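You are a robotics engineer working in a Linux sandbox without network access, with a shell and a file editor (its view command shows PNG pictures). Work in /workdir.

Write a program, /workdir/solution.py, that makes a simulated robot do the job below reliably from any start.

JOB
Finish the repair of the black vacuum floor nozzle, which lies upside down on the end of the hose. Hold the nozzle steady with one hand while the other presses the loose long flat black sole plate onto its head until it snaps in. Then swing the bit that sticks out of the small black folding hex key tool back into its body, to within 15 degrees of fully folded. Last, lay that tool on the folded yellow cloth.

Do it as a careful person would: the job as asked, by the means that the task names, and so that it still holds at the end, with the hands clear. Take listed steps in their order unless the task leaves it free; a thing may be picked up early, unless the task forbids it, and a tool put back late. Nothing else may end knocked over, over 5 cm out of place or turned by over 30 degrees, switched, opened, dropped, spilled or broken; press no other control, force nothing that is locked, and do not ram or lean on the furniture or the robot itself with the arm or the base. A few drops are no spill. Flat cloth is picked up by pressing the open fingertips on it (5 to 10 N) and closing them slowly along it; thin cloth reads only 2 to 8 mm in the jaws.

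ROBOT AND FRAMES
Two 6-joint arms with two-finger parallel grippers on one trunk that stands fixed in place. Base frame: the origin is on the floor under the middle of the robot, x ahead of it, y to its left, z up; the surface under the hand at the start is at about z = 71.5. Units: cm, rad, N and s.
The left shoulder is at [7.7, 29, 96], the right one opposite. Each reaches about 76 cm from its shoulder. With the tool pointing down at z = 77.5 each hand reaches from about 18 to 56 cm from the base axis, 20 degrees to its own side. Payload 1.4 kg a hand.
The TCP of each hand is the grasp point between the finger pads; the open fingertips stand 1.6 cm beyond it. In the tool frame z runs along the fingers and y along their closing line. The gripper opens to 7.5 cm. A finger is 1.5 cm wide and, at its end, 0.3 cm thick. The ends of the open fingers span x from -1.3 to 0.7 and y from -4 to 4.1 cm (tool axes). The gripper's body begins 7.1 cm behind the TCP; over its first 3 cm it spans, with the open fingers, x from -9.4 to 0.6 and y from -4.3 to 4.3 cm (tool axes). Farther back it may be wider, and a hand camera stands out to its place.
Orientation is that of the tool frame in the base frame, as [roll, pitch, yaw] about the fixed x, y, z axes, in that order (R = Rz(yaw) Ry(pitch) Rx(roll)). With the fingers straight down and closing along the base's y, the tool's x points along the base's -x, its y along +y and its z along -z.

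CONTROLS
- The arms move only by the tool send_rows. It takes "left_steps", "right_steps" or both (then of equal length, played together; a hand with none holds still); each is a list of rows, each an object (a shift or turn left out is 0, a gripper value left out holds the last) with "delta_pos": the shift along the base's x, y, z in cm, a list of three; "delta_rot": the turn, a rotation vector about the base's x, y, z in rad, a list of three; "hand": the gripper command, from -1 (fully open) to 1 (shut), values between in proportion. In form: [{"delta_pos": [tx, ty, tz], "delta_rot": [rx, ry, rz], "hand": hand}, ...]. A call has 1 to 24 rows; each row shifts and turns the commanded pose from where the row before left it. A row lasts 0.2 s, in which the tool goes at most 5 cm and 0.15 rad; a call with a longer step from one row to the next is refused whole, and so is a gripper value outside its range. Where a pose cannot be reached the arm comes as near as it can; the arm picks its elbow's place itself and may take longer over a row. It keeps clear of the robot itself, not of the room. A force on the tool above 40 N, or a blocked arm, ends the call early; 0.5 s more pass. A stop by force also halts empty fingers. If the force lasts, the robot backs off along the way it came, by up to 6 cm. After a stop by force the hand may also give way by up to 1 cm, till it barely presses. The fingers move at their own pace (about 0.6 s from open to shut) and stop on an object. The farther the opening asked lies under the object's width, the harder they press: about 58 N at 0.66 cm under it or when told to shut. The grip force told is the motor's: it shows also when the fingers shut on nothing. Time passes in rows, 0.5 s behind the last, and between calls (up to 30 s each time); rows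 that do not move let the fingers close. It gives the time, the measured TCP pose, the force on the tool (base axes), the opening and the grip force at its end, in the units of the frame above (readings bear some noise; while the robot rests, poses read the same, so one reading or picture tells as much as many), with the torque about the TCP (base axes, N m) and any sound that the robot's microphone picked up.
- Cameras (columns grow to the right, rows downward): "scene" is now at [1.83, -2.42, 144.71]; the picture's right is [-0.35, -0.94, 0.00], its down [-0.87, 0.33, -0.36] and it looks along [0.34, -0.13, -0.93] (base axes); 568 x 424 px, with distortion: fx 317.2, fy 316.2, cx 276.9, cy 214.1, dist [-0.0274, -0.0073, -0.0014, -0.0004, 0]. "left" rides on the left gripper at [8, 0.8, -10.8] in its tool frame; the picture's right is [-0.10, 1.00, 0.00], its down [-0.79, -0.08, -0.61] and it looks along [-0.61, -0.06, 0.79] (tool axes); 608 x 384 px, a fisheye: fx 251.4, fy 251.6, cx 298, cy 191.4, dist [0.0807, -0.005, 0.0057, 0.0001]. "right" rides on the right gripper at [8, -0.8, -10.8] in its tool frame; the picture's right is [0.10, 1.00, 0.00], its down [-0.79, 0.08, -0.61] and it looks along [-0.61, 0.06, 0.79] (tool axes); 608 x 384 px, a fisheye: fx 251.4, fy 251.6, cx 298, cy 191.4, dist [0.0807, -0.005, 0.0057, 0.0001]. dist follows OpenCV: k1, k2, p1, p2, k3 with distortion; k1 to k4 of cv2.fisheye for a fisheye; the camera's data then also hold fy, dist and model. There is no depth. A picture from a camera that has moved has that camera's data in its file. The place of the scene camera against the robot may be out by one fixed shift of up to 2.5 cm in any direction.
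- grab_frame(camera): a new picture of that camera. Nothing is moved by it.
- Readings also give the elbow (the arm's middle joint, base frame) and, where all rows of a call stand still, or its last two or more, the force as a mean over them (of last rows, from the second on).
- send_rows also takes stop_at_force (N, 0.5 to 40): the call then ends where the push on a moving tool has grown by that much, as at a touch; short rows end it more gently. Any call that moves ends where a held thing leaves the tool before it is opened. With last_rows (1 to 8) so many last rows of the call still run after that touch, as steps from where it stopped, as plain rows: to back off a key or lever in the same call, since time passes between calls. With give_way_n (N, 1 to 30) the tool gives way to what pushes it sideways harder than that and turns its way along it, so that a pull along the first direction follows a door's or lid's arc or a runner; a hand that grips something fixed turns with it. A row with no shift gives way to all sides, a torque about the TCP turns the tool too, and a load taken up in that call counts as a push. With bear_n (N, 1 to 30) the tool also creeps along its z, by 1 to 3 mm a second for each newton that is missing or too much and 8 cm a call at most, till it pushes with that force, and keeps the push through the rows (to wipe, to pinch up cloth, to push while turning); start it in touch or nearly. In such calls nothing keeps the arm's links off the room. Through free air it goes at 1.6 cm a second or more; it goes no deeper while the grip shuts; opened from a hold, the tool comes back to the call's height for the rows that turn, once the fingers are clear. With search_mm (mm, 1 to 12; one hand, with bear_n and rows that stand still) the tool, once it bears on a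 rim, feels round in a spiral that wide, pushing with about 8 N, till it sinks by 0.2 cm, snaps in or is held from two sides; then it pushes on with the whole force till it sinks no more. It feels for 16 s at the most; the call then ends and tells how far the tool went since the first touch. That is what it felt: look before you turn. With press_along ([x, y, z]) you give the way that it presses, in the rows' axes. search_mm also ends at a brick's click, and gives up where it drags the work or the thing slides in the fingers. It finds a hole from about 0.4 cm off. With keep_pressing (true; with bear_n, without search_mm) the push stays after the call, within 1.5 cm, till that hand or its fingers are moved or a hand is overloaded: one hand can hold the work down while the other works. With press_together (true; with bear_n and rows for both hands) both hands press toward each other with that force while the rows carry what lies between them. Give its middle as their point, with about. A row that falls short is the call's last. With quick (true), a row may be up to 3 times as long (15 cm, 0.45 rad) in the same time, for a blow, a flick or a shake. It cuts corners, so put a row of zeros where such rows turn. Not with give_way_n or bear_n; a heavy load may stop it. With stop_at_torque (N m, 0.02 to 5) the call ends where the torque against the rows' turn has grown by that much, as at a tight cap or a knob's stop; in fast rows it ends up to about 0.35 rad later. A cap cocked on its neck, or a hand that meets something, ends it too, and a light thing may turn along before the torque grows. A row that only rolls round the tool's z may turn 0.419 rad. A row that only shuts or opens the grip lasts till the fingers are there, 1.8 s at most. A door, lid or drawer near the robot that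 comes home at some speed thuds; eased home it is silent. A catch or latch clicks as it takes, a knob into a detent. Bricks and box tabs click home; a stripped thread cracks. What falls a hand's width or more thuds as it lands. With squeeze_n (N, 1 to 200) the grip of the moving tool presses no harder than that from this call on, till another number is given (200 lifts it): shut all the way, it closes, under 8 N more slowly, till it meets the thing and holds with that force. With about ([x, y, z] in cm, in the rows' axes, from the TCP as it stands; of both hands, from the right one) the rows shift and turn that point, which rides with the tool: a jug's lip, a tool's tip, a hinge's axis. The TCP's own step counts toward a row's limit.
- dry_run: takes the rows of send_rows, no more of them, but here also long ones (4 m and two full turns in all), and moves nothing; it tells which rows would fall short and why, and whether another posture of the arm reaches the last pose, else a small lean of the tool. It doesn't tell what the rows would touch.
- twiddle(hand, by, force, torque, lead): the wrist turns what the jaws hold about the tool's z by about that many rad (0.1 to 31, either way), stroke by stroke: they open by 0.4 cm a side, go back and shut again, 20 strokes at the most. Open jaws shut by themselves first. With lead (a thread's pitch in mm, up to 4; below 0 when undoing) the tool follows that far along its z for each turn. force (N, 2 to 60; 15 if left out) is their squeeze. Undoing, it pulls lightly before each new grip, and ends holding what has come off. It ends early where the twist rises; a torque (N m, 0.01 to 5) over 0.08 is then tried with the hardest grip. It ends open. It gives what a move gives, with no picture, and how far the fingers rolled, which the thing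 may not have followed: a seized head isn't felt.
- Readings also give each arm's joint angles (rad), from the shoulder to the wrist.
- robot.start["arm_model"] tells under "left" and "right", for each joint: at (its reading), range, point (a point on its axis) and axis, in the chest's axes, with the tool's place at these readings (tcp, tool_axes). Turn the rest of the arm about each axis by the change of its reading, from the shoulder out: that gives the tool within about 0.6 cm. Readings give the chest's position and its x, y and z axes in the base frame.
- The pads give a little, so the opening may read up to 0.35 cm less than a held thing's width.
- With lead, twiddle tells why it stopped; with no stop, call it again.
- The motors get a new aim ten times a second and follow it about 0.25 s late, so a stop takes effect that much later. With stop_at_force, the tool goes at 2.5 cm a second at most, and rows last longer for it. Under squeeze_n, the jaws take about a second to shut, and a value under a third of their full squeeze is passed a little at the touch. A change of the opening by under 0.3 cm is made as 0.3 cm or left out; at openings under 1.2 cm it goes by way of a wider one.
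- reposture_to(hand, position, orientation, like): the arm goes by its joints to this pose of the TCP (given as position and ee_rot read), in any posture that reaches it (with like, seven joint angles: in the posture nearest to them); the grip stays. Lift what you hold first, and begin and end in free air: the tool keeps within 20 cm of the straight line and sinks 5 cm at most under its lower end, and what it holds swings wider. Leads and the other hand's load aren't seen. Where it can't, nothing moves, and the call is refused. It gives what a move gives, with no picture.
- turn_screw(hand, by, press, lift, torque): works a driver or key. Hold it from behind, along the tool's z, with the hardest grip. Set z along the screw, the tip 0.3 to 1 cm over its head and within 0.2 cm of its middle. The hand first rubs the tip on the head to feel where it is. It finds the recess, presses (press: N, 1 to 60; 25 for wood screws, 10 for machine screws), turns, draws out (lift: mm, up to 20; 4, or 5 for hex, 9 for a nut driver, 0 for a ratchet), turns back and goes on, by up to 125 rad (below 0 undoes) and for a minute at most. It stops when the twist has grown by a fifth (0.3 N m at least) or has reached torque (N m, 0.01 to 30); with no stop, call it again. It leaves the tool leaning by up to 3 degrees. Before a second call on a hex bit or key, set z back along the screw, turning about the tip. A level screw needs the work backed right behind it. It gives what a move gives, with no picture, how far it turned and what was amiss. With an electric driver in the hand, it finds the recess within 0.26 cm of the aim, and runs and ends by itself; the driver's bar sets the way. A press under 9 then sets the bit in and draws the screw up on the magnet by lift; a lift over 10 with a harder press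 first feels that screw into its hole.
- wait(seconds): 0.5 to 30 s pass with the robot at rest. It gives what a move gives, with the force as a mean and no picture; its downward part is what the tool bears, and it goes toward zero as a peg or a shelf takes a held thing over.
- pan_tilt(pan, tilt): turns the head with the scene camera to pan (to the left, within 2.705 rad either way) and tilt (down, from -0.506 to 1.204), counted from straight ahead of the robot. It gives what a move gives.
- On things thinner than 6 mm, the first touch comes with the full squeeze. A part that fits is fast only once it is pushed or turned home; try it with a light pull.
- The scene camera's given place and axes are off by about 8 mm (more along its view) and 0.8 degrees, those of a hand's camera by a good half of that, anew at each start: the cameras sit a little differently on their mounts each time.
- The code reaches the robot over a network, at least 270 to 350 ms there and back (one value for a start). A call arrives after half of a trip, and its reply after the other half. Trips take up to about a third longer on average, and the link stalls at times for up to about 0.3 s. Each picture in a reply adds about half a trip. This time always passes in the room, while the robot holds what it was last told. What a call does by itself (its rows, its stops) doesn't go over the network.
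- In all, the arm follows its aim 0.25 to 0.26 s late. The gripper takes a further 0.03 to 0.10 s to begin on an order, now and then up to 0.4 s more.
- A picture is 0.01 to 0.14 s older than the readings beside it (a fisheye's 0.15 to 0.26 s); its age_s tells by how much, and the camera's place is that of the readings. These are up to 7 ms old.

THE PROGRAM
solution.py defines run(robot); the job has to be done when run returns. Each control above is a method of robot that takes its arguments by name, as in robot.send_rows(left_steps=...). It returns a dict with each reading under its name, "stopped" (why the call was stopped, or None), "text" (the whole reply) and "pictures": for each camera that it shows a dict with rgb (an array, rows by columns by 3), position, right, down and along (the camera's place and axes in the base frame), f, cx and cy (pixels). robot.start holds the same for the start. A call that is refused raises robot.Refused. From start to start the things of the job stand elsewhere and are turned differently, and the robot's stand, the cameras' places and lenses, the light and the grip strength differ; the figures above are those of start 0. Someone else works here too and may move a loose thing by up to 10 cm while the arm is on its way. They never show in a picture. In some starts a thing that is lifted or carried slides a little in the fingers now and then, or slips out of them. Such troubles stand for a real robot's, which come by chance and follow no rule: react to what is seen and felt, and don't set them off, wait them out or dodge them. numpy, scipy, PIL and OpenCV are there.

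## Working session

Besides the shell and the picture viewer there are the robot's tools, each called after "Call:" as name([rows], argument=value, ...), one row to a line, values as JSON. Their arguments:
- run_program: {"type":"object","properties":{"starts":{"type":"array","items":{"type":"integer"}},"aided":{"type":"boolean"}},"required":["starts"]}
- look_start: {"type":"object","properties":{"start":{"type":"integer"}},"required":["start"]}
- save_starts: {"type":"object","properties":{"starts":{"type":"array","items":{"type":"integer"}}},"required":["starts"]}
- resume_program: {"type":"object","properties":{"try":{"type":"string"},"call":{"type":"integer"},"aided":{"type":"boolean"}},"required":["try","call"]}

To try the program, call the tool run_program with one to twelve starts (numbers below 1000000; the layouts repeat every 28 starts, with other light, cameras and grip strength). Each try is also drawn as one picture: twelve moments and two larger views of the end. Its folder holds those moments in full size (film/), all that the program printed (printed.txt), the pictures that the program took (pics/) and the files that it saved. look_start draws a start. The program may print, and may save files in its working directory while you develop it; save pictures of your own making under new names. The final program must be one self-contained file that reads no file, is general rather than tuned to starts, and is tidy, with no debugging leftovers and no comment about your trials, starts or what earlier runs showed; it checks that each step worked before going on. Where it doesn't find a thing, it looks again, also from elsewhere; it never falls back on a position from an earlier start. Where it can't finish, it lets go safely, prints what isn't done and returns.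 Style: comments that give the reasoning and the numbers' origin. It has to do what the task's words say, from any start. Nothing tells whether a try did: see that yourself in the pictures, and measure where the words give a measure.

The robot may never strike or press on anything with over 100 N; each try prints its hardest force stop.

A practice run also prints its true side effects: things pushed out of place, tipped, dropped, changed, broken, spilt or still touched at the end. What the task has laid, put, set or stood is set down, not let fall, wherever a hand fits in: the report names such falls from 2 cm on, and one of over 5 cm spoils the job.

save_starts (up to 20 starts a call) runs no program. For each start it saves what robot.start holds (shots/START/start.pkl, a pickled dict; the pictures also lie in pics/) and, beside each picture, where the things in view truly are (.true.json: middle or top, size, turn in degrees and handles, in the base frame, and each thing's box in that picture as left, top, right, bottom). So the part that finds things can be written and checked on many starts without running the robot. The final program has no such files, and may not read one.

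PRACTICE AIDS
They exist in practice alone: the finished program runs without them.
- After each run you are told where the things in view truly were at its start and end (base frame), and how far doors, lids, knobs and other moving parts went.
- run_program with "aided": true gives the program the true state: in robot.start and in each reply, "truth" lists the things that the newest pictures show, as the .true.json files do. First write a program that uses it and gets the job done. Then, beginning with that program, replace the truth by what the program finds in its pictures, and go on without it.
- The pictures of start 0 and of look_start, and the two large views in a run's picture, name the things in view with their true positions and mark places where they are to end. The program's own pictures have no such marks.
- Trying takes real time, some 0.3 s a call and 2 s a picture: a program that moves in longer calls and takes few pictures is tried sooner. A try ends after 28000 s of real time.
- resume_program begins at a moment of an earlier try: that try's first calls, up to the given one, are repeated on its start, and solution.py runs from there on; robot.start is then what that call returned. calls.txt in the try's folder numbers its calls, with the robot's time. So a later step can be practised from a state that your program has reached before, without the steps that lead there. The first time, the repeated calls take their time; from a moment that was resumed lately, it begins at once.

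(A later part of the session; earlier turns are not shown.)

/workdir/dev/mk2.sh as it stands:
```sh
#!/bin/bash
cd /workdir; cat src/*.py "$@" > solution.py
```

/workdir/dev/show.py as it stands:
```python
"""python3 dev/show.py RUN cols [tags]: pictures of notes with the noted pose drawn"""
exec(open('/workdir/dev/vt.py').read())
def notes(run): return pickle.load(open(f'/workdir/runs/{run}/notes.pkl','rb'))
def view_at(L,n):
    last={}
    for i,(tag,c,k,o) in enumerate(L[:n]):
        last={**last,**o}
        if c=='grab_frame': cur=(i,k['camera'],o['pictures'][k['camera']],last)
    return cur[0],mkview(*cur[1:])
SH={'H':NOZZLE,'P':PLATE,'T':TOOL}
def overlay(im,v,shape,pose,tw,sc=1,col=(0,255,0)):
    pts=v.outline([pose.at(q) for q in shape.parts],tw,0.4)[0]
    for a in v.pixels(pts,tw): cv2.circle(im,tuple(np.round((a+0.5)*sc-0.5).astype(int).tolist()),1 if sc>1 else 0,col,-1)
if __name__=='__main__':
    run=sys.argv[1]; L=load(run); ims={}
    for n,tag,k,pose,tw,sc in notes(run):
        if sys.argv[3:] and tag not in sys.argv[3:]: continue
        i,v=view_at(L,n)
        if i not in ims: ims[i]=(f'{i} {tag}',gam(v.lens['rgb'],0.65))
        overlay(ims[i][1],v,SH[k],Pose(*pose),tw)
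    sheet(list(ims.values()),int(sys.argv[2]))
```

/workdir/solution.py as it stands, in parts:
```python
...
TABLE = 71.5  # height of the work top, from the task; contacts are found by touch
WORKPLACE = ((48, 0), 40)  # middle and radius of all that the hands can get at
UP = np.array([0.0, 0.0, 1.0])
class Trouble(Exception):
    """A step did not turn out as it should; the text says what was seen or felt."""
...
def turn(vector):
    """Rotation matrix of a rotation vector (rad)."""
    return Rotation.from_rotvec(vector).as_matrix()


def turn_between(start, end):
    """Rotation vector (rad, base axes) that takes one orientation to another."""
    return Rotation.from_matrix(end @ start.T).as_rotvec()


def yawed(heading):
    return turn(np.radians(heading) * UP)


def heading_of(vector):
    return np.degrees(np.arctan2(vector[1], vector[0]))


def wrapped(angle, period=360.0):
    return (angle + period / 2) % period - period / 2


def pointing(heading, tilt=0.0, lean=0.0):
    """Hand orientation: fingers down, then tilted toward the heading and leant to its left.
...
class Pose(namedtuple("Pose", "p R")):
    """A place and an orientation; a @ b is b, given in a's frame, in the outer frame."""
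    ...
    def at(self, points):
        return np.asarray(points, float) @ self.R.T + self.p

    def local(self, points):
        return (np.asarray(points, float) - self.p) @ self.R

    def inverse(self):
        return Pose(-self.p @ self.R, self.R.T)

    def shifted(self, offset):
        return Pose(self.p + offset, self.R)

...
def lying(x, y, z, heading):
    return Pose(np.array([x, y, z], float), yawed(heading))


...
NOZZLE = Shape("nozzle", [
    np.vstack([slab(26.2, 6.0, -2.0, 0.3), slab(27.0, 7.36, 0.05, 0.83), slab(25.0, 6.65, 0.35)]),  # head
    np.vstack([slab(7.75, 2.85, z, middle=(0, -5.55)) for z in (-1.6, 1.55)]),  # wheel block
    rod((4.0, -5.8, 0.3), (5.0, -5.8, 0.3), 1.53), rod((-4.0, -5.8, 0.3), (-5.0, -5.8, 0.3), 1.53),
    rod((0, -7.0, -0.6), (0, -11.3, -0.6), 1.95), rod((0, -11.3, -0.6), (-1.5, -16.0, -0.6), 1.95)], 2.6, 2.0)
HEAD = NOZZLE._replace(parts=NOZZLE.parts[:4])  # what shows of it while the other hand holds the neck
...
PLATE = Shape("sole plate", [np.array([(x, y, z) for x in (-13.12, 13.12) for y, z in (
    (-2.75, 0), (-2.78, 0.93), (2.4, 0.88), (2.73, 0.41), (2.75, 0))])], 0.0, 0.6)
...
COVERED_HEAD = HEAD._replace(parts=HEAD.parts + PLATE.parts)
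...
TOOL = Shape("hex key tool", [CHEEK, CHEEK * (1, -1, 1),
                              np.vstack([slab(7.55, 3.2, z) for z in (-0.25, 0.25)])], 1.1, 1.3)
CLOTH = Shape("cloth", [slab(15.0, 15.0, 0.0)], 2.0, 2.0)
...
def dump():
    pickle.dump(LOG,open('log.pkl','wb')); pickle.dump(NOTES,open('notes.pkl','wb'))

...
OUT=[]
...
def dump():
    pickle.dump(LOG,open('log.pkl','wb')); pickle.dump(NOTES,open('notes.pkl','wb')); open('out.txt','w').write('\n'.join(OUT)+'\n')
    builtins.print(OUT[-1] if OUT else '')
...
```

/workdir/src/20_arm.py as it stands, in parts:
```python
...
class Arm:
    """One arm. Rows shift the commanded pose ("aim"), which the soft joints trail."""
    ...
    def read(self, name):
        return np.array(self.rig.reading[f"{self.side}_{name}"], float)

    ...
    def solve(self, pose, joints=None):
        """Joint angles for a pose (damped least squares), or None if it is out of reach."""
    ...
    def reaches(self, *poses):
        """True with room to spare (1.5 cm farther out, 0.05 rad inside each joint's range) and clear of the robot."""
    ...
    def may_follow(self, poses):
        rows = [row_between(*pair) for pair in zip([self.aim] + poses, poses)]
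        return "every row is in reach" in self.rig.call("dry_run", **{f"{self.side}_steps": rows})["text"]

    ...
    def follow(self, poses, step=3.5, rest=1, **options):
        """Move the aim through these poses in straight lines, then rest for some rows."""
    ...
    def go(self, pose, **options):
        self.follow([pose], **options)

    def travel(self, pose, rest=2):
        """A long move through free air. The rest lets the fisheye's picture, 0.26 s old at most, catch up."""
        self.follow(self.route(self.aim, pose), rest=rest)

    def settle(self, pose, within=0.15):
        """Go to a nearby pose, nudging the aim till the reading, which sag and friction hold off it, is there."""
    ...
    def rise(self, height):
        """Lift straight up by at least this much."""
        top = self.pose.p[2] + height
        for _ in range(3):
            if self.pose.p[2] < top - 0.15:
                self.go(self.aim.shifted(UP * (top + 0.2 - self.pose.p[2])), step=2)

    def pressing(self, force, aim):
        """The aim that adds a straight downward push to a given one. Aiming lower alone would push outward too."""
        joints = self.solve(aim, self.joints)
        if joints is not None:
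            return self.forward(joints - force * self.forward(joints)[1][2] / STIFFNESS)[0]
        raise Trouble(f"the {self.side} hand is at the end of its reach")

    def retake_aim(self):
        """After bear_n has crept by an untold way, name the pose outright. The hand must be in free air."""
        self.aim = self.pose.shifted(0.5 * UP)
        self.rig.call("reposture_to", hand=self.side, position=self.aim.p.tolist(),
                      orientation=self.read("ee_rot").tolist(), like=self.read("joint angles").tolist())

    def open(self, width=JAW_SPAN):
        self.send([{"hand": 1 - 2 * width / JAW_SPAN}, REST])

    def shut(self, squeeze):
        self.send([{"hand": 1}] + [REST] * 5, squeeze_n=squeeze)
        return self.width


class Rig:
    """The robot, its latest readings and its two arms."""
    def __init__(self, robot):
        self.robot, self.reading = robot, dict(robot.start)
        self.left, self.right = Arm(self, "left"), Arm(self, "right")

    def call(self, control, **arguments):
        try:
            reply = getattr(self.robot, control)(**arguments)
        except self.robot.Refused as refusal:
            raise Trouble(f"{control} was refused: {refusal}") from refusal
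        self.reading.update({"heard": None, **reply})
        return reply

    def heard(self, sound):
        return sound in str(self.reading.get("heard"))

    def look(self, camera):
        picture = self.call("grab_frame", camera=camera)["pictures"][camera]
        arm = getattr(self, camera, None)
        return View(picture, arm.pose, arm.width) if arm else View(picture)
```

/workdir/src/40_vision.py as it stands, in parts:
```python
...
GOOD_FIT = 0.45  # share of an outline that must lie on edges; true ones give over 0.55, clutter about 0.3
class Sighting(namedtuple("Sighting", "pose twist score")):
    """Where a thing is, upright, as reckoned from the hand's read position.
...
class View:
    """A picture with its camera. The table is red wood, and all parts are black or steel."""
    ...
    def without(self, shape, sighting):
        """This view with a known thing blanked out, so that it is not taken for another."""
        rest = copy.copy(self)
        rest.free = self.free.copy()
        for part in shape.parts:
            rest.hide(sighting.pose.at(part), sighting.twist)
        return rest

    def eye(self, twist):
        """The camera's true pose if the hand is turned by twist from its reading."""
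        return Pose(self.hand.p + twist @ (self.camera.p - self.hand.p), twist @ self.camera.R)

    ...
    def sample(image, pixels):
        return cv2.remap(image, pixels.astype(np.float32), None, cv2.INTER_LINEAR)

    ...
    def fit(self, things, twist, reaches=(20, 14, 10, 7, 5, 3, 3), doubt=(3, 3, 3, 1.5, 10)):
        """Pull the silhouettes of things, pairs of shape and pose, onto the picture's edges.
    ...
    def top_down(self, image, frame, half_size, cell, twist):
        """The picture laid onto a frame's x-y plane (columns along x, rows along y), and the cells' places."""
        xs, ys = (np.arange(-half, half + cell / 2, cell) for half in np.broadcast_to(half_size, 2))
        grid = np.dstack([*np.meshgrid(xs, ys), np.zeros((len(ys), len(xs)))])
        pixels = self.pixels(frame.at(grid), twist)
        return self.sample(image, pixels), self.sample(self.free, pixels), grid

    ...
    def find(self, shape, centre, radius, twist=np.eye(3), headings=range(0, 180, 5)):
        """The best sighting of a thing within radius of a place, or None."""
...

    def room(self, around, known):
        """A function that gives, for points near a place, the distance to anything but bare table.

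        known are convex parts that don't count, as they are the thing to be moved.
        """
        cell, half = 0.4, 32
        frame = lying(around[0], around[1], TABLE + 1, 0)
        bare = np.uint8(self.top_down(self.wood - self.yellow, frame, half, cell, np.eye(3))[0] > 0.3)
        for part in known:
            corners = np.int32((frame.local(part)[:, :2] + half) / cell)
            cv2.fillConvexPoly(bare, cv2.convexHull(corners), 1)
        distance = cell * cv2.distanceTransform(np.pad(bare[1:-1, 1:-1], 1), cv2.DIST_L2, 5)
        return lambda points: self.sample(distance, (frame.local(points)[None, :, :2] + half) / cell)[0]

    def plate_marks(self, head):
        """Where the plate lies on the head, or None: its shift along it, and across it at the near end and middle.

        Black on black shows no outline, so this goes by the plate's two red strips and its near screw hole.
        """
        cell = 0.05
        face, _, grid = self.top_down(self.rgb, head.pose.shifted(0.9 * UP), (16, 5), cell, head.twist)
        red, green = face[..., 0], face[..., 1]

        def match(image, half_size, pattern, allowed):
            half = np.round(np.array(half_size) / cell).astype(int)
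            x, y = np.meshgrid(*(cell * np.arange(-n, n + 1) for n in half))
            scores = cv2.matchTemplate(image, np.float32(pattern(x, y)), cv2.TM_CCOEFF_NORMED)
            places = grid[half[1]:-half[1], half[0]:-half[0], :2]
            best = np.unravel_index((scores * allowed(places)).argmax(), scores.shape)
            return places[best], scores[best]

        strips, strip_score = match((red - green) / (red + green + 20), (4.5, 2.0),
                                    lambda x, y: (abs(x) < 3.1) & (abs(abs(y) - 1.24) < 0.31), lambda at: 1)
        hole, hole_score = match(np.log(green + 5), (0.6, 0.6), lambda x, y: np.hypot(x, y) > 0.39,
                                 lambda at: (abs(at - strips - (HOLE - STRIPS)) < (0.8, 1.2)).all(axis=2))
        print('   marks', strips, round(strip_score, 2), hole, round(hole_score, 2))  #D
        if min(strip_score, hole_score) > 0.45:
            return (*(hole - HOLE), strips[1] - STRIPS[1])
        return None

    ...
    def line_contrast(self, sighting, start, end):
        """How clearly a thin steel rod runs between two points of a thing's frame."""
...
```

View /workdir/view/a.png

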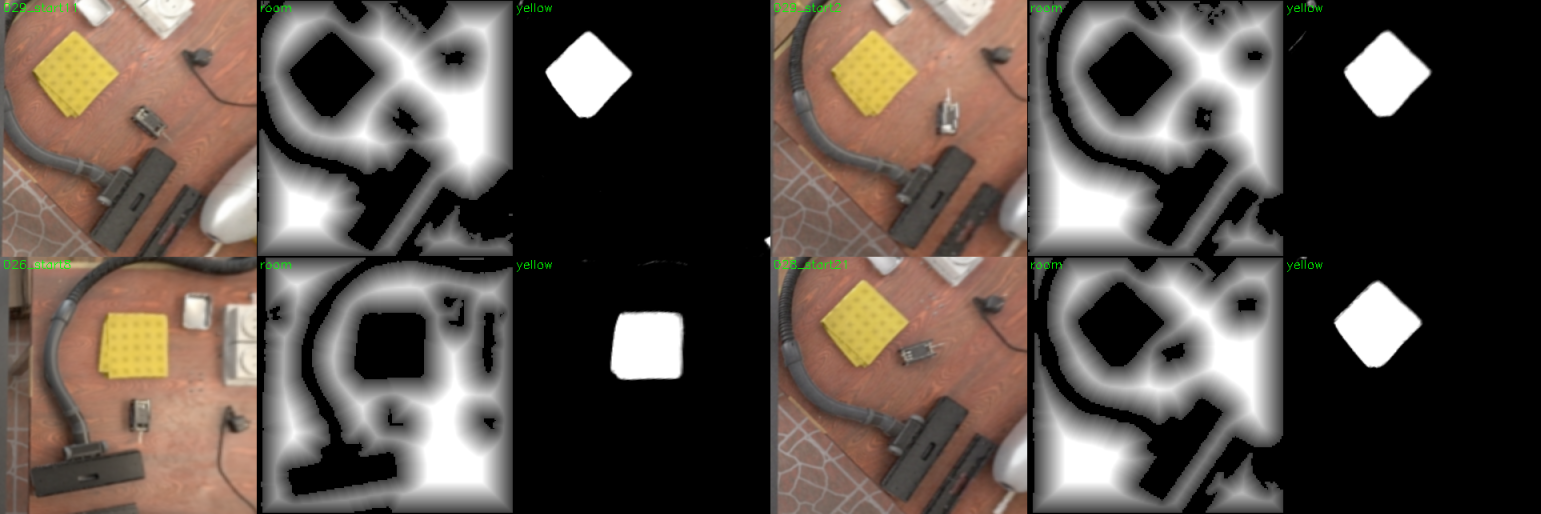

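```bash
cd /workdir && python3 - <<'E'
def sub(path,a,b,n=1):
    s=open(path).read(); assert s.count(a)>=1,(path,a); open(path,'w').write(s.replace(a,b,n))
s=open('src/40_vision.py').read()
a=s.index('    def room(self'); b=s.index('    def plate_marks')
s=s[:a]+'''    def room(self, tool):
        """A function that gives, for points near the tool, the distance to anything but bare table or the tool.

        The floor is red too, so only the patch counts on which the tool lies.
        """
        cell, count = 0.4, 65
        frame = Pose(np.r_[tool.p[:2], TABLE + 1], tool.R)
        wood, _, grid = self.top_down(self.wood - self.yellow, frame, cell * count, cell, np.eye(3))
        body, bit = ((np.abs(grid[..., :2]) < half).all(axis=2) for half in ((5.2, 3.2), (8.5, 1.0)))
        patches = cv2.connectedComponents(np.uint8((cv2.medianBlur(wood, 3) > 0.45) | body | bit))[1]
        bare = np.uint8(patches == patches[count, count])
        distance = cell * cv2.distanceTransform(np.pad(bare[1:-1, 1:-1], 1), cv2.DIST_L2, 5)
        return lambda points: self.sample(distance, frame.local(points)[None, :, :2] / cell + count)[0]

'''+s[b:]
open('src/40_vision.py','w').write(s)

sub('src/20_arm.py','''        self.left, self.right = Arm(self, "left"), Arm(self, "right")
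''','''        self.left, self.right = Arm(self, "left"), Arm(self, "right")
        self.sounds = ""  # all that the microphone has picked up
        self.scene_shift = np.zeros(3)  # brings the scene camera into agreement with the right hand's
''')
sub('src/20_arm.py','''        self.reading.update({"heard": None, **reply})
        return reply

    def heard(self, sound):
        return sound in str(self.reading.get("heard"))
''','''        self.reading.update(reply)
        self.sounds += str(reply.get("heard") or "")
        return reply
''')
sub('src/20_arm.py','''        return View(picture, arm.pose, arm.width) if arm else View(picture)
''','''        if arm:
            return View(picture, arm.pose, arm.width)
        return View({**picture, "position": picture["position"] + self.scene_shift})
''')
E
cat > src/50_find.py <<'E'
# ---------------------------------------------------------------- finding things

def park(arm):
    """Let go safely, and take the hand out to its own side, clear of the table and the scene camera's view."""
    if 1 < arm.width < 5.8 and arm.read("grasp_force") > 10:  # still holding something: lower it till it bears
        arm.follow([], rest=20, bear_n=3, press_along=[0, 0, -1])
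        arm.aim = arm.pose
        arm.open(6.3)
    side = np.sign(arm.points[0][1])
    parked = Pose(np.array([28, 42 * side, 96.0]), pointing(20 * side))
    if np.linalg.norm(arm.pose.p - parked.p) > 3:
        arm.rise(TABLE + 11 - arm.pose.p[2])
        arm.retake_aim()
        arm.travel(parked, rest=0)


def survey(rig, shape):
    """Find a thing with the scene camera, ahead first, then to the sides and farther off; gives the view too."""
    for pan, tilt in ((-0.05, 1.0), (-0.5, 1.0), (0.4, 1.0), (-0.05, 0.7)):
        rig.call("pan_tilt", pan=pan, tilt=tilt)
        view = rig.look("scene")
        found = view.find(NOZZLE, *WORKPLACE, headings=range(0, 360, 5))
        if shape is not NOZZLE:
            found = (view.without(NOZZLE, found) if found else view).find(shape, *WORKPLACE)
        if found:
            note('scene', found, shape.name)  #D
            return found, view
    raise Trouble(f"the {shape.name} is not to be seen")


def stance(arm, sighting, position, heading, tilts):
    """The hand at a place in a thing's frame, with the first of these tilts that lets it get there."""
    for tilt in tilts:
        pose = sighting.hand(position, pointing(heading, tilt))
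        if arm.reaches(pose):
            return pose
    raise Trouble(f"the {arm.side} hand cannot reach {np.round(sighting.pose.at(position))}")


def near(heading, spread=15):
    return heading + np.arange(-spread, spread + 1, 5)


def facing(sighting, heading):
    """An outline is the same turned end for end; this is the sighting that points nearest to the heading."""
    flip = 180 * (abs(wrapped(sighting.pose.heading - heading)) > 90)
    return sighting._replace(pose=sighting.pose @ lying(0, 0, 0, flip))


def sight(arm, view, shape, guess, radius, headings):
    found = view.find(shape, guess.p, radius, arm.twist, headings)
    if not found:
        raise Trouble(f"the {arm.side} hand does not see the {shape.name} near {np.round(guess.p)}")
    arm.twist = found.twist
    return found


def track(arm, view, things):
    """Follow things, pairs of shape and last sighting, into a nearer view of the same hand."""
    found = view.fit([(shape, last.pose) for shape, last in things], things[0][1].twist)
    if found[0].score < GOOD_FIT:
        note('lost', found[0], things[0][0].name)  #D
        raise Trouble(f"the {things[0][0].name} is no longer where the {arm.side} hand saw it")
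    arm.twist = found[0].twist
    return found

E
cat > src/60_plate.py <<'E'
# ---------------------------------------------------------------- step 1: the sole plate

NECK = np.array([-0.9, -13.7, -0.3])  # a straight piece of the neck, far enough back to leave the other hand room
TIP = 1.6  # the fingertips end this far below the TCP, at any tilt from 0 to 35 degrees
PLATE_TOP = 0.9


def hold_nozzle(rig, rough):
    """Grip the neck with the right hand; gives the nozzle's pose."""
    hand = rig.right
    hand.open()
    hand.travel(stance(hand, rough, (0, -10, 13), 90, (15, 25, 35)))
    nozzle = sight(hand, rig.look("right"), NOZZLE, rough.pose, 12, near(rough.pose.heading, 30))
    note('neck', nozzle, 'nozzle')  #D
    if np.linalg.norm(nozzle.pose.p - rough.pose.p) < 5:  # no more than the cameras can disagree by
        rig.scene_shift += nozzle.pose.p - rough.pose.p
    grip = pointing(73, 33)  # along that piece, and leaning back from the head
    hand.travel(nozzle.hand(NECK + 5.5 * UP, grip), rest=0)
    hand.settle(nozzle.hand(NECK, grip), within=0.25)
    if abs(hand.shut(30) - 3.9) > 0.4:  # the neck is 3.9 thick
        raise Trouble(f"the jaws read {hand.width:.1f} cm on the nozzle's neck")
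    return nozzle.pose


def plate_grip(hand, plate, head):
    """How to take the plate: as central and upright as reach allows, but with its near end in view."""
    for along in (-6, -8, -10):
        for tilt in (12, 20, 28, 34, 38):
            grip = Pose(np.array([along, 0, TIP]), pointing(0, tilt))
            if hand.reaches(*(thing.hand(grip.p + offset, grip.R) for thing in (head, plate)
                              for offset in ((-3, 0, 3), (0, 0, 0), (0, 0, 5)))):
                return grip
    raise Trouble("the sole plate is out of reach")


def fetch_plate(rig, nozzle, rough):
    """Grip the plate by its long edges; gives the head and the plate as the left hand saw them, and the grip."""
    hand = rig.left
    hand.open()
    hand.travel(stance(hand, facing(rough, nozzle.heading), (-12, -5, 14), 0, (5, 15, 25, 35, 45)))
    view = rig.look("left")
    head = sight(hand, view, HEAD, nozzle, 5, near(nozzle.heading))
    plate = facing(sight(hand, view.without(NOZZLE, head), PLATE, rough.pose, 13, range(0, 180, 5)), nozzle.heading)
    plate, head = track(hand, view, [(PLATE, plate), (HEAD, head)])
    note('over', plate, 'sole plate'); note('over', head, 'nozzle')  #D
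    grip = plate_grip(hand, plate, head)
    print('grip', grip.p, np.degrees(turn_between(pointing(0), grip.R)))  #D
    # The plate will hide the head, so the head is measured now, from the posture that will place it.
    hand.travel(head.hand(grip.p + (-2.5, 0, 3), grip.R))
    head, plate = track(hand, rig.look("left"), [(HEAD, head), (PLATE, plate)])
    note('bare', head, 'nozzle'); note('bare', plate, 'sole plate')  #D
    hand.follow([plate.hand(grip.p + (-2.5, 0, height), grip.R) for height in (6, 3)], rest=2)
    plate, = track(hand, rig.look("left"), [(PLATE, plate)])
    note('pre', plate, 'sole plate')  #D
    hand.settle(plate.hand(grip.p + 0.6 * UP, grip.R), within=0.2)
    hand.go(hand.pressing(5, hand.aim.shifted(-0.6 * UP)), step=1)  # one edge is only 0.4 high: tips on the table
    print('touch', plate.pose.local(hand.pose.p), grip.p)  #D
    if abs(hand.shut(50) - 5.5) > 0.3:  # the plate is 5.5 wide
        raise Trouble(f"the jaws read {hand.width:.1f} cm on the sole plate")
    return head, plate, grip


def place_plate(rig, head, plate, grip):
    """Carry the plate over and let it into the channel between the head's bristles."""
    hand = rig.left
    # First out from under whatever overhangs its far end, then up beside the head.
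    sideways = -np.clip(head.pose.local(plate.pose.p)[1] - 9.5, 0, 3) * head.pose.R[:, 1]
    hand.settle(plate.hand(grip.p + 0.9 * UP, grip.R), within=0.4)
    hand.go(hand.aim.shifted(sideways), step=1.5, rest=0)
    hand.rise(3.0)
    guess = Pose(hand.pose.p, hand.twist @ hand.pose.R) @ grip.inverse()
    plate, = track(hand, rig.look("left"), [(PLATE, plate._replace(pose=guess))])
    held = plate.pose.inverse() @ Pose(hand.pose.p, plate.twist @ hand.pose.R)
    print('held', round(plate.score, 2), held.p, np.degrees(turn_between(grip.R, held.R)))  #D
    note('held', plate, 'sole plate')  #D
    hand.settle(head.hand(held.p + (0, 0.1, 1.5), held.R), within=0.2)
    hand.settle(head.hand(held.p + (-0.05, 0.1, 0.6), held.R), within=0.08)  # the fingertips are just over the bristles
    hand.open(6.3)  # any wider would brush the wheel
    hand.rise(3)


def plate_offset(rig, head):
    """Look down on the head; gives it anew, and how far the plate on it is from home."""
    hand = rig.left
    hand.travel(stance(hand, head, (-8, 0, 5), 0, (0, 8, 16, 24, 32)))
    view = rig.look("left")
    head, = track(hand, view, [(COVERED_HEAD, head)])
    note('top', head, 'nozzle'); rel('top')  #D
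    offset = view.plate_marks(head)
    if offset is None:
        raise Trouble("the sole plate does not show on the head")
    print('   offset', np.array(offset))  #D
    return head, offset


def touch_plate(hand, head, along):
    """Set the shut fingertips on the plate's flat ridge; gives the aim at which they barely touch.

    Upright fingers spare the soft wrist. The deep aim of a hard press must keep clear of the other arm too.
    """
    poses = (head.hand((along, 0.7, PLATE_TOP + TIP), pointing(heading, tilt))
             for tilt in (10, 18, 26, 32, 38) for heading in (0, 15, 30, -15))
    pose = next((pose for pose in poses if hand.solve(pose) is not None and hand.reaches(
        pose.shifted(3 * UP), pose, hand.pressing(22, pose))), None)
    if pose is None:
        raise Trouble("the sole plate cannot be reached on the head")
    print('   touch at', np.degrees(turn_between(head.twist.T @ head.pose.R @ pointing(0), pose.R)))  #D
    hand.shut(60)
    hand.travel(pose.shifted(2.5 * UP), rest=0)
    hand.settle(pose.shifted(0.6 * UP), within=0.2)
    return hand.aim.shifted(-0.6 * UP)


def slide(hand, shift):
    """Move a touching hand by this much, as read. The joints' friction takes up the first nudges."""
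    start, length = hand.pose.p, np.linalg.norm(shift)
    way = shift / length
    for _ in range(8):
        left = length - (hand.pose.p - start) @ way
        if left < 0.04:
            return
        hand.go(hand.aim.shifted(way * (left + 0.15)), step=1)


def nudge_plate(hand, head, along, shift):
    """Drag the plate with a light fingertip, by a shift in the head's frame."""
    print('   nudge', along, shift)  #D
    touching = touch_plate(hand, head, along)
    hand.go(hand.pressing(6, touching), step=1.2)
    slide(hand, head.pose.R @ shift)
    touching = touching.shifted(head.pose.R @ shift)
    hand.follow([touching, touching.shifted(4 * UP)], step=1.5)
    hand.open(6.3)


def press_plate(hand, head):
    """Press on the plate's middle, up to the 30 N that such a fit may need."""
    touching = touch_plate(hand, head, -4.5)
    force = next((force for force in (22, 18, 14) if hand.may_follow([hand.pressing(force + 2, touching)])), 10)
    hand.go(hand.pressing(force, touching), step=1.2, rest=2)
    print('   press', force, head.pose.local(hand.pose.p), hand.read('force'), hand.rig.sounds)  #D
    if "snap" not in hand.rig.sounds:
        hand.follow([], rest=12, bear_n=30, press_along=[0, 0, -1])
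        print('   bear', head.pose.local(hand.pose.p), hand.read('force'), hand.rig.sounds)  #D
    hand.go(touching, step=2, rest=0)
    hand.rise(3)
    hand.retake_aim()
    hand.open(6.3)


def fit_plate(rig):
    """Hold the nozzle, put the plate on its head, and line it up and press till it is heard to snap."""
    if "snap" in rig.sounds:
        return
    hand = rig.left
    rough, _ = survey(rig, NOZZLE)
    try:
        loose, _ = survey(rig, PLATE)
    except Trouble:  # then it may lie on the head already
        loose = None
    nozzle = hold_nozzle(rig, rough)
    if loose:
        head, plate, grip = fetch_plate(rig, nozzle, loose)
        place_plate(rig, head, plate, grip)
    else:
        hand.travel(stance(hand, Sighting(nozzle, hand.twist, 0), (-12, 5, 14), 0, (5, 15, 25, 35, 45)))
        head = sight(hand, rig.look("left"), HEAD, nozzle, 5, near(nozzle.heading))
    tolerance = 0.22  # it does not snap from 0.3 off, and the marks show its place to 0.1
    for _ in range(8):
        head, (along, near_end, middle) = plate_offset(rig, head)
        if abs(near_end - middle) > 1.4 * tolerance:
            nudge_plate(hand, head, -9, np.array([0, -near_end, 0]))
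        elif max(abs(along), abs(middle)) > tolerance:
            nudge_plate(hand, head, -4.5, np.array([-along, -1.3 * middle, 0]))
        else:
            press_plate(hand, head)
            tolerance = 0.12
        if "snap" in rig.sounds:
            plate_offset(rig, head)  #D
            rig.right.open()
            return
    raise Trouble("the sole plate does not snap in")

E
cat > src/70_tool.py <<'E'
# ---------------------------------------------------------------- step 2: the bit

PIVOT, BIT = 3.3, 4.3  # the bit's hinge lies this far from the tool's middle; the bit's length
BRIDGE = 0.7  # height over the tool's middle of the flat back between its cheeks
TOOL_OPENING = 6.0  # 1 cm to spare on each side, yet narrow enough to fit in beside the nozzle
CARRY = 4.3  # the tool's underside then clears the nozzle's head, and a slip is no hard fall
GRIP_HEIGHT = 0.9  # of the TCP over the tool's middle: the fingertips stay 0.4 over the table
FOLD_GRIP = Pose(np.array([-0.7, 0, GRIP_HEIGHT]), pointing(0, 30))  # from the tail, so that the hand can pitch far
PLAIN_GRIPS = [Pose(GRIP_HEIGHT * UP, pointing(heading, tilt)) for tilt in (20, 30, 36) for heading in (0, 180)]


def can_hold(hand, grip, *places):
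    """Whether the hand, with this grip, gets down to the tool at each of these places and up again."""
    return hand.reaches(*(place.hand(grip.p + height * UP, grip.R) for place in places for height in (CARRY + 1, 0)))


def look_at_tool(rig, guess):
    """Sight the tool from straight above. Its x then points along the bit; gives whether a bit sticks out, too."""
    hand = rig.right
    hand.open(TOOL_OPENING)
    for _ in range(2):
        outward = Sighting(lying(*guess, hand.outward(guess)), hand.twist, 0)
        hand.travel(stance(hand, outward, (-3, 0, 10), 0, (10, 20, 30, 40, 50)))
        view = rig.look("right")
        tool = sight(hand, view, TOOL, outward.pose, 13, range(0, 180, 5))
        guess, off_centre = tool.pose.p, np.linalg.norm(tool.pose.p - guess)
        if off_centre < 4:  # else the fingers may hide the bit
            break
    ends = [view.line_contrast(tool, (4.4 * end, 0, 0), (6.8 * end, 0, 0)) for end in (1, -1)]
    tool = facing(tool, tool.pose.heading + 180 * np.argmax(ends))
    note('tool', tool, 'hex key tool'); print('   bit', np.array(ends))  #D
    return tool, max(ends) > 0.2  # steel on wood gives over 0.4, bare wood under 0.1


def last_look(rig, tool, hover):
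    """Check on the tool from just above it, which also takes out the errors of the hand's readings."""
    rig.right.travel(hover)
    tool, = track(rig.right, rig.look("right"), [(TOOL, tool)])
    note('near', tool, 'hex key tool')  #D
    return tool


def grasp_tool(rig, tool, grip):
    """Take the tool by its cheeks; gives it as last seen."""
    hand = rig.right
    tool = last_look(rig, tool, tool.hand(grip.p + 4.5 * UP, grip.R))
    hand.settle(tool.hand(grip.p + 2.2 * UP, grip.R), within=0.3)
    hand.settle(tool.hand(grip.p, grip.R), within=0.15)
    if abs(hand.shut(60) - 4.05) > 0.3:  # the tool is 4.1 wide
        raise Trouble(f"the jaws read {hand.width:.1f} cm on the hex key tool")
    return tool


def carry_tool(hand, place, grip):
    """Lift the held tool and bring it over a place."""
    hand.rise(TABLE + CARRY + TOOL.height + GRIP_HEIGHT - hand.pose.p[2])
    over = place.hand(grip.p, grip.R)
    hand.travel(over.shifted(UP * (hand.aim.p[2] - over.p[2])))


def set_down(hand, place, grip):
    """Lower the held tool till it bears lightly on what is under it, and let go."""
    hand.settle(place.hand(grip.p + 0.9 * UP, grip.R), within=0.25)
    hand.go(hand.pressing(3, hand.aim.shifted(-0.9 * UP)), step=0.7)
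    bit('setdown')  #D
    hand.open(TOOL_OPENING)
    hand.rise(4.5)


def fold_way(spot):
    """Hand poses that fold the bit on the table and leave the tool lying flat at a spot.

    The bit swings in through the tool's underside. So the tool is stood nose down on the bit's
    tip, and is then led forward and down over that tip, which the table's friction holds.
    Flat on the table, the hinge is 0.95 over the tip: the bit is then 13 degrees from fully folded.
    """
    tip = np.array([PIVOT - BIT * np.cos(np.radians(13)), 0, 0.15 - TOOL.height])
    way = []
    for bit, body in ((82, 80), (95, 80), (110, 78), (125, 74), (140, 67), (155, 57), (166, 45), (166, 22), (167, 0)):
        bit_axis, tool_axes = (turn([0, np.radians(slope), 0]) for slope in (bit, body))
        tool = Pose(tip - BIT * bit_axis[:, 0] - PIVOT * tool_axes[:, 0], tool_axes)
        way.append(spot.hand(*(tool @ FOLD_GRIP)))
    return way


def fold_spot(hand, tool, room):
    """The roomiest place near the tool where the hand can make that motion.

    Only across the line from the shoulder can the hand pitch so far, and only up to about 47 cm out.
    """
    steps = np.arange(-22, 22.5)
    places = tool.pose.p + np.array([(x, y, 0) for x in steps for y in steps])
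    radial = (places - hand.points[0]) * (1, 1, 0)
    radius = np.linalg.norm(radial, axis=1)
    across = np.cross(UP, radial) / radius[:, None]
    clearance = np.minimum(room(places + 2.5 * across), room(places - 2.5 * across))
    merit = np.minimum(clearance, 6.5) - 0.05 * np.linalg.norm(places - tool.pose.p, axis=1)
    roomy = [k for k in np.argsort(-merit) if radius[k] < 48 and clearance[k] > 4]  # the open fingers need 3.5
    for k in roomy[:90:3]:
        for side in (across[k], -across[k])[::1 if across[k] @ tool.pose.R[:, 0] > 0 else -1]:
            spot = tool._replace(pose=lying(*places[k], heading_of(side)))
            way = fold_way(spot)
            if hand.reaches(way[-1].shifted(5 * UP), way[0].shifted(2 * UP), way[3], way[-1]):
                print('   spot', places[k], round(spot.pose.heading), clearance[k], radius[k])  #D
                return spot
    raise Trouble("there is no room on the table to fold the bit")


def touch_bridge(rig, tool, force):
    """Press the shut fingertips on the middle of the tool's back; gives the aim at which they barely touch."""
    hand = rig.right
    heading = hand.outward(tool.pose.p) - tool.pose.heading
    hover = stance(hand, tool, (0, 0, BRIDGE + TIP + 3), heading, (10, 18, 26, 32, 38, 45))
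    tool = last_look(rig, tool, hover)
    touch = Pose(tool.pose.p + (BRIDGE + TIP) * UP, hover.R)
    hand.shut(60)
    hand.settle(touch.shifted(0.7 * UP), within=0.2)
    touching = hand.aim.shifted(-0.7 * UP)
    hand.go(hand.pressing(force, touching), step=1.2, rest=2)
    print('   bridge', hand.pose.p - touch.p, hand.read('force'))  #D
    if np.linalg.norm(hand.pose.p - touch.p) > 1.2:
        hand.go(touching.shifted(UP))
        raise Trouble("the fingertips did not land on the hex key tool's back")
    return touching


def draw_nearer(rig, tool, room):
    """Drag a tool that lies too far out for any grip toward the shoulder, by the clearest way; gives its new place."""
    hand = rig.right
    body = tool.pose.at([(x, 0, 0) for x in (-2.5, 0, 2.5, 5.5)])
    options = []
    for heading in hand.outward(tool.pose.p) + np.arange(135, 226, 15):
        for length in range(4, 21, 2):
            shift = length * yawed(heading)[:, 0]
            nearer = tool._replace(pose=tool.pose.shifted(shift * (length - 3) / length))  # 3 cm to spare
            if any(hand.solve(nearer.hand(*grip)) is not None for grip in PLAIN_GRIPS[:4]):
                tightest = min(room(body + share * shift).min() for share in (0.4, 0.7, 1))
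                options.append((min(tightest, 4) - 0.1 * length, shift.tolist()))
                break
    if not options:
        raise Trouble("the hex key tool is out of reach")
    shift = np.array(max(options)[1])
    print('   drag', shift, max(options)[0])  #D
    touching = touch_bridge(rig, tool, 6).shifted(shift)
    hand.follow([hand.pressing(6, touching.shifted(-share * shift)) for share in (0.66, 0.33, 0)], step=0.8)
    hand.go(touching, rest=0)
    hand.rise(4)
    return tool.pose.p + shift


def fold_on_table(hand, spot):
    """Make the folding motion with a light push on the table, and let go of the tool as it lies."""
    way = fold_way(spot)
    hand.travel(way[0].shifted(1.8 * UP), rest=0)
    hand.settle(way[0].shifted(0.7 * UP), within=0.2)
    lead = Pose(hand.aim.p - way[0].p - 0.7 * UP, hand.aim.R @ way[0].R.T)  # what sag and friction take up
    way = [Pose(pose.p + lead.p, lead.R @ pose.R) for pose in way]
    bit('start')  #D
    hand.follow([hand.pressing(3, pose) for pose in way], step=0.8)
    bit('flat')  #D
    hand.open(TOOL_OPENING)
    hand.rise(4.5)
    bit('released')  #D


def fold_bit(rig):
    """Fold the bit against the table, then press the tool flat on it."""
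    hand = rig.right
    rough, scene = survey(rig, TOOL)
    room = scene.room(rough.pose)
    place = rough.pose.p
    for _ in range(6):
        tool, sticks_out = look_at_tool(rig, place)
        if not sticks_out:
            hand.go(touch_bridge(rig, tool, 12), rest=0)
            bit('fingertip')  #D
            return
        grips = [grip for grip in [FOLD_GRIP] + PLAIN_GRIPS if can_hold(hand, grip, tool)]
        if not grips:
            place = draw_nearer(rig, tool, room)
            continue
        spot = fold_spot(hand, tool, room)
        grip = next((grip for grip in grips if can_hold(hand, grip, spot)), grips[0])
        tool = grasp_tool(rig, tool, grip)
        spot = tool._replace(pose=lying(*spot.pose.p[:2], tool.pose.p[2], spot.pose.heading))
        carry_tool(hand, spot, grip)
        if grip is FOLD_GRIP:
            fold_on_table(hand, spot)
        else:  # here it can be taken from the tail
            set_down(hand, spot, grip)
        place = spot.pose.p
    raise Trouble("the bit still sticks out")

E
cat > src/80_cloth.py <<'E'
# ---------------------------------------------------------------- step 3: onto the cloth

def on_cloth(hand, cloth, tool, grip):
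    """The place for the tool in the middle of the cloth, turned so that the hand points away from its shoulder."""
    for swing in (0, 45, -45, 90, -90):
        heading = hand.outward(cloth.pose.p) + swing - heading_of(grip.R[:, 2])
        place = tool._replace(pose=lying(*cloth.pose.p[:2], TABLE + CLOTH.height + TOOL.height, heading))
        if can_hold(hand, grip, place):
            return place
    raise Trouble("the cloth is out of reach")


def lay_tool(rig):
    """Lay the tool in the middle of the cloth."""
    hand = rig.right
    cloth, _ = survey(rig, CLOTH)
    rough, scene = survey(rig, TOOL)
    place = rough.pose.p
    for _ in range(5):
        tool, _ = look_at_tool(rig, place)
        if np.abs(cloth.pose.local(tool.pose.p)[:2]).max() < 3:  # all of it is then on the cloth
            return
        grip = next((grip for grip in PLAIN_GRIPS if can_hold(hand, grip, tool)), None)
        if grip is None:
            place = draw_nearer(rig, tool, scene.room(rough.pose))
            continue
        tool = grasp_tool(rig, tool, grip)
        for _ in range(3):  # the cloth may have been moved meanwhile
            goal = on_cloth(hand, cloth, tool, grip)
            carry_tool(hand, goal, grip)
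            cloth = sight(hand, rig.look("right"), CLOTH, cloth.pose, 13, None)
            note('cloth', cloth, 'cloth')  #D
            if np.linalg.norm((cloth.pose.p - goal.pose.p)[:2]) < 3:
                break
        goal = goal._replace(pose=Pose(np.r_[cloth.pose.p[:2], goal.pose.p[2]], goal.pose.R))
        set_down(hand, goal, grip)
        place = goal.pose.p
    raise Trouble("the hex key tool does not lie on the cloth")

E
cat > src/90_run.py <<'E'
# ---------------------------------------------------------------- the job

STEPS = [("snapping the sole plate in", fit_plate), ("folding the bit", fold_bit),
         ("laying the tool on the cloth", lay_tool)]
ATTEMPTS = 5


def clear_hands(rig):
    """Park both hands. A stop on the way out has backed the hand off, so another go may get through."""
    for arm in (rig.left, rig.right):
        for _ in range(3):
            try:
                park(arm)
                break
            except Trouble as trouble:
                print(f"parking the {arm.side} hand: {trouble}")


def attempt(rig, name, step):
    """Each step begins with clear hands and a fresh look, so after any trouble it can simply begin again."""
    for _ in range(ATTEMPTS):
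        try:
            step(rig)
            return True
        except Trouble as trouble:
            print(f"{name}: {trouble}")
        finally:
            clear_hands(rig)
    return False


def run(robot):
    rig = Rig(robot)
    clear_hands(rig)
    for number, (name, step) in enumerate(STEPS):
        if not attempt(rig, name, step):
            print("Not done: " + ", ".join(name for name, _ in STEPS[number:]) + ".")
            return
    print("Done: the sole plate is snapped in, and the folded tool lies on the cloth.")
E
cat > dev/spy.py <<'E'


# ================= development only
import pickle, time, inspect, traceback, builtins
np.set_printoptions(precision=2, suppress=True, linewidth=200)
LOG=[]; TRUTH={}; NOTES=[]; OUT=[]; SEEN={}
class Spy:
    def __init__(s,r):
        s._r=r; s.Refused=r.Refused; s.start=r.start; LOG.append(('start','start',{},r.start)); s.see(r.start)
    def see(s,o):
        t=o.get('truth')
        if isinstance(t,dict): t=t.get('things')
        for x in t or []: TRUTH[x['name']]=x; SEEN[x['name']]=len(LOG)
    def __getattr__(s,n):
        f=getattr(s._r,n)
        def g(**k):
            fr=sys._getframe(1); names=[]
            while fr and len(names)<2:
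                if fr.f_code.co_name not in('call','look','send','follow','go','g'): names.append(fr.f_code.co_name)
                fr=fr.f_back
            o=f(**k); q=dict(o)
            if n!='grab_frame': q.pop('pictures',None)
            LOG.append(('<'.join(names),n,k,q)); s.see(o)
            if o.get('heard') or o.get('stopped'): print(len(LOG)-1,'!!',names,o.get('heard'),o.get('stopped'))
            return o
        return g
import sys
NAMES={'nozzle':('nozzle head',1.3,79),'sole plate':('nozzle sole plate',-0.5,79),'hex key tool':('folding hex key tool',0,90),'cloth':('folded cleaning cloth',1,0)}
def true_pose(k):
    n,dz,dy=NAMES[k]; x=TRUTH.get(n)
    if not x: return None
    hd=heading_of(x['axis']) if 'axis' in x else x['yaw']+dy
    return lying(*x['centre'][:2],x['centre'][2]+dz,hd)
def note(tag,s,k):
    NOTES.append((len(LOG),tag,k,tuple(s.pose),s.twist,s.score))
    t=true_pose(k); e=''
    if t: e='err %s %.1f'%(t.local(s.pose.p),wrapped(s.pose.heading-t.heading,180))
    print(len(LOG)-1,tag,k,'%.2f'%s.score,s.pose.p,'%.1f'%s.pose.heading,'tw',np.degrees(Rotation.from_matrix(s.pose.R.T@s.twist@s.pose.R).as_rotvec()).round(1),e)
def rel(tag):
    h,p=true_pose('nozzle'),true_pose('sole plate')
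    if h and p: print(len(LOG)-1,tag,'TRUE plate in head',h.local(p.p),'%.1f'%wrapped(p.heading-h.heading,180))
def print(*a,**k): OUT.append(' '.join(str(x) for x in a))
def bit(tag):
    b=TRUTH.get('fold-out cross-head bit'); t=TRUTH.get('folding hex key tool')
    if t: print(len(LOG)-1,tag,'TRUE bit',b and b['now'],(t['centre'],t['yaw'],t['tilt']))
_run=run
def run(robot):
    try: (globals().get('dev_run') or _run)(Spy(robot))
    except Exception: print(traceback.format_exc())
    pickle.dump(LOG,open('log.pkl','wb')); pickle.dump(NOTES,open('notes.pkl','wb')); open('out.txt','w').write('\n'.join(OUT)+'\n')
    builtins.print('\n'.join(x for x in OUT if x.startswith(('Done','Not done','snapping','folding','laying','parking','Trace'))))
E
sed -i "s/^SH=.*/SH={'H':NOZZLE,'P':PLATE,'T':TOOL,'nozzle':NOZZLE,'sole plate':PLATE,'hex key tool':TOOL,'cloth':CLOTH}/" dev/show.py
dev/mk2.sh dev/spy.py; python3 -m py_compile solution.py
```

```text
(no output)
```

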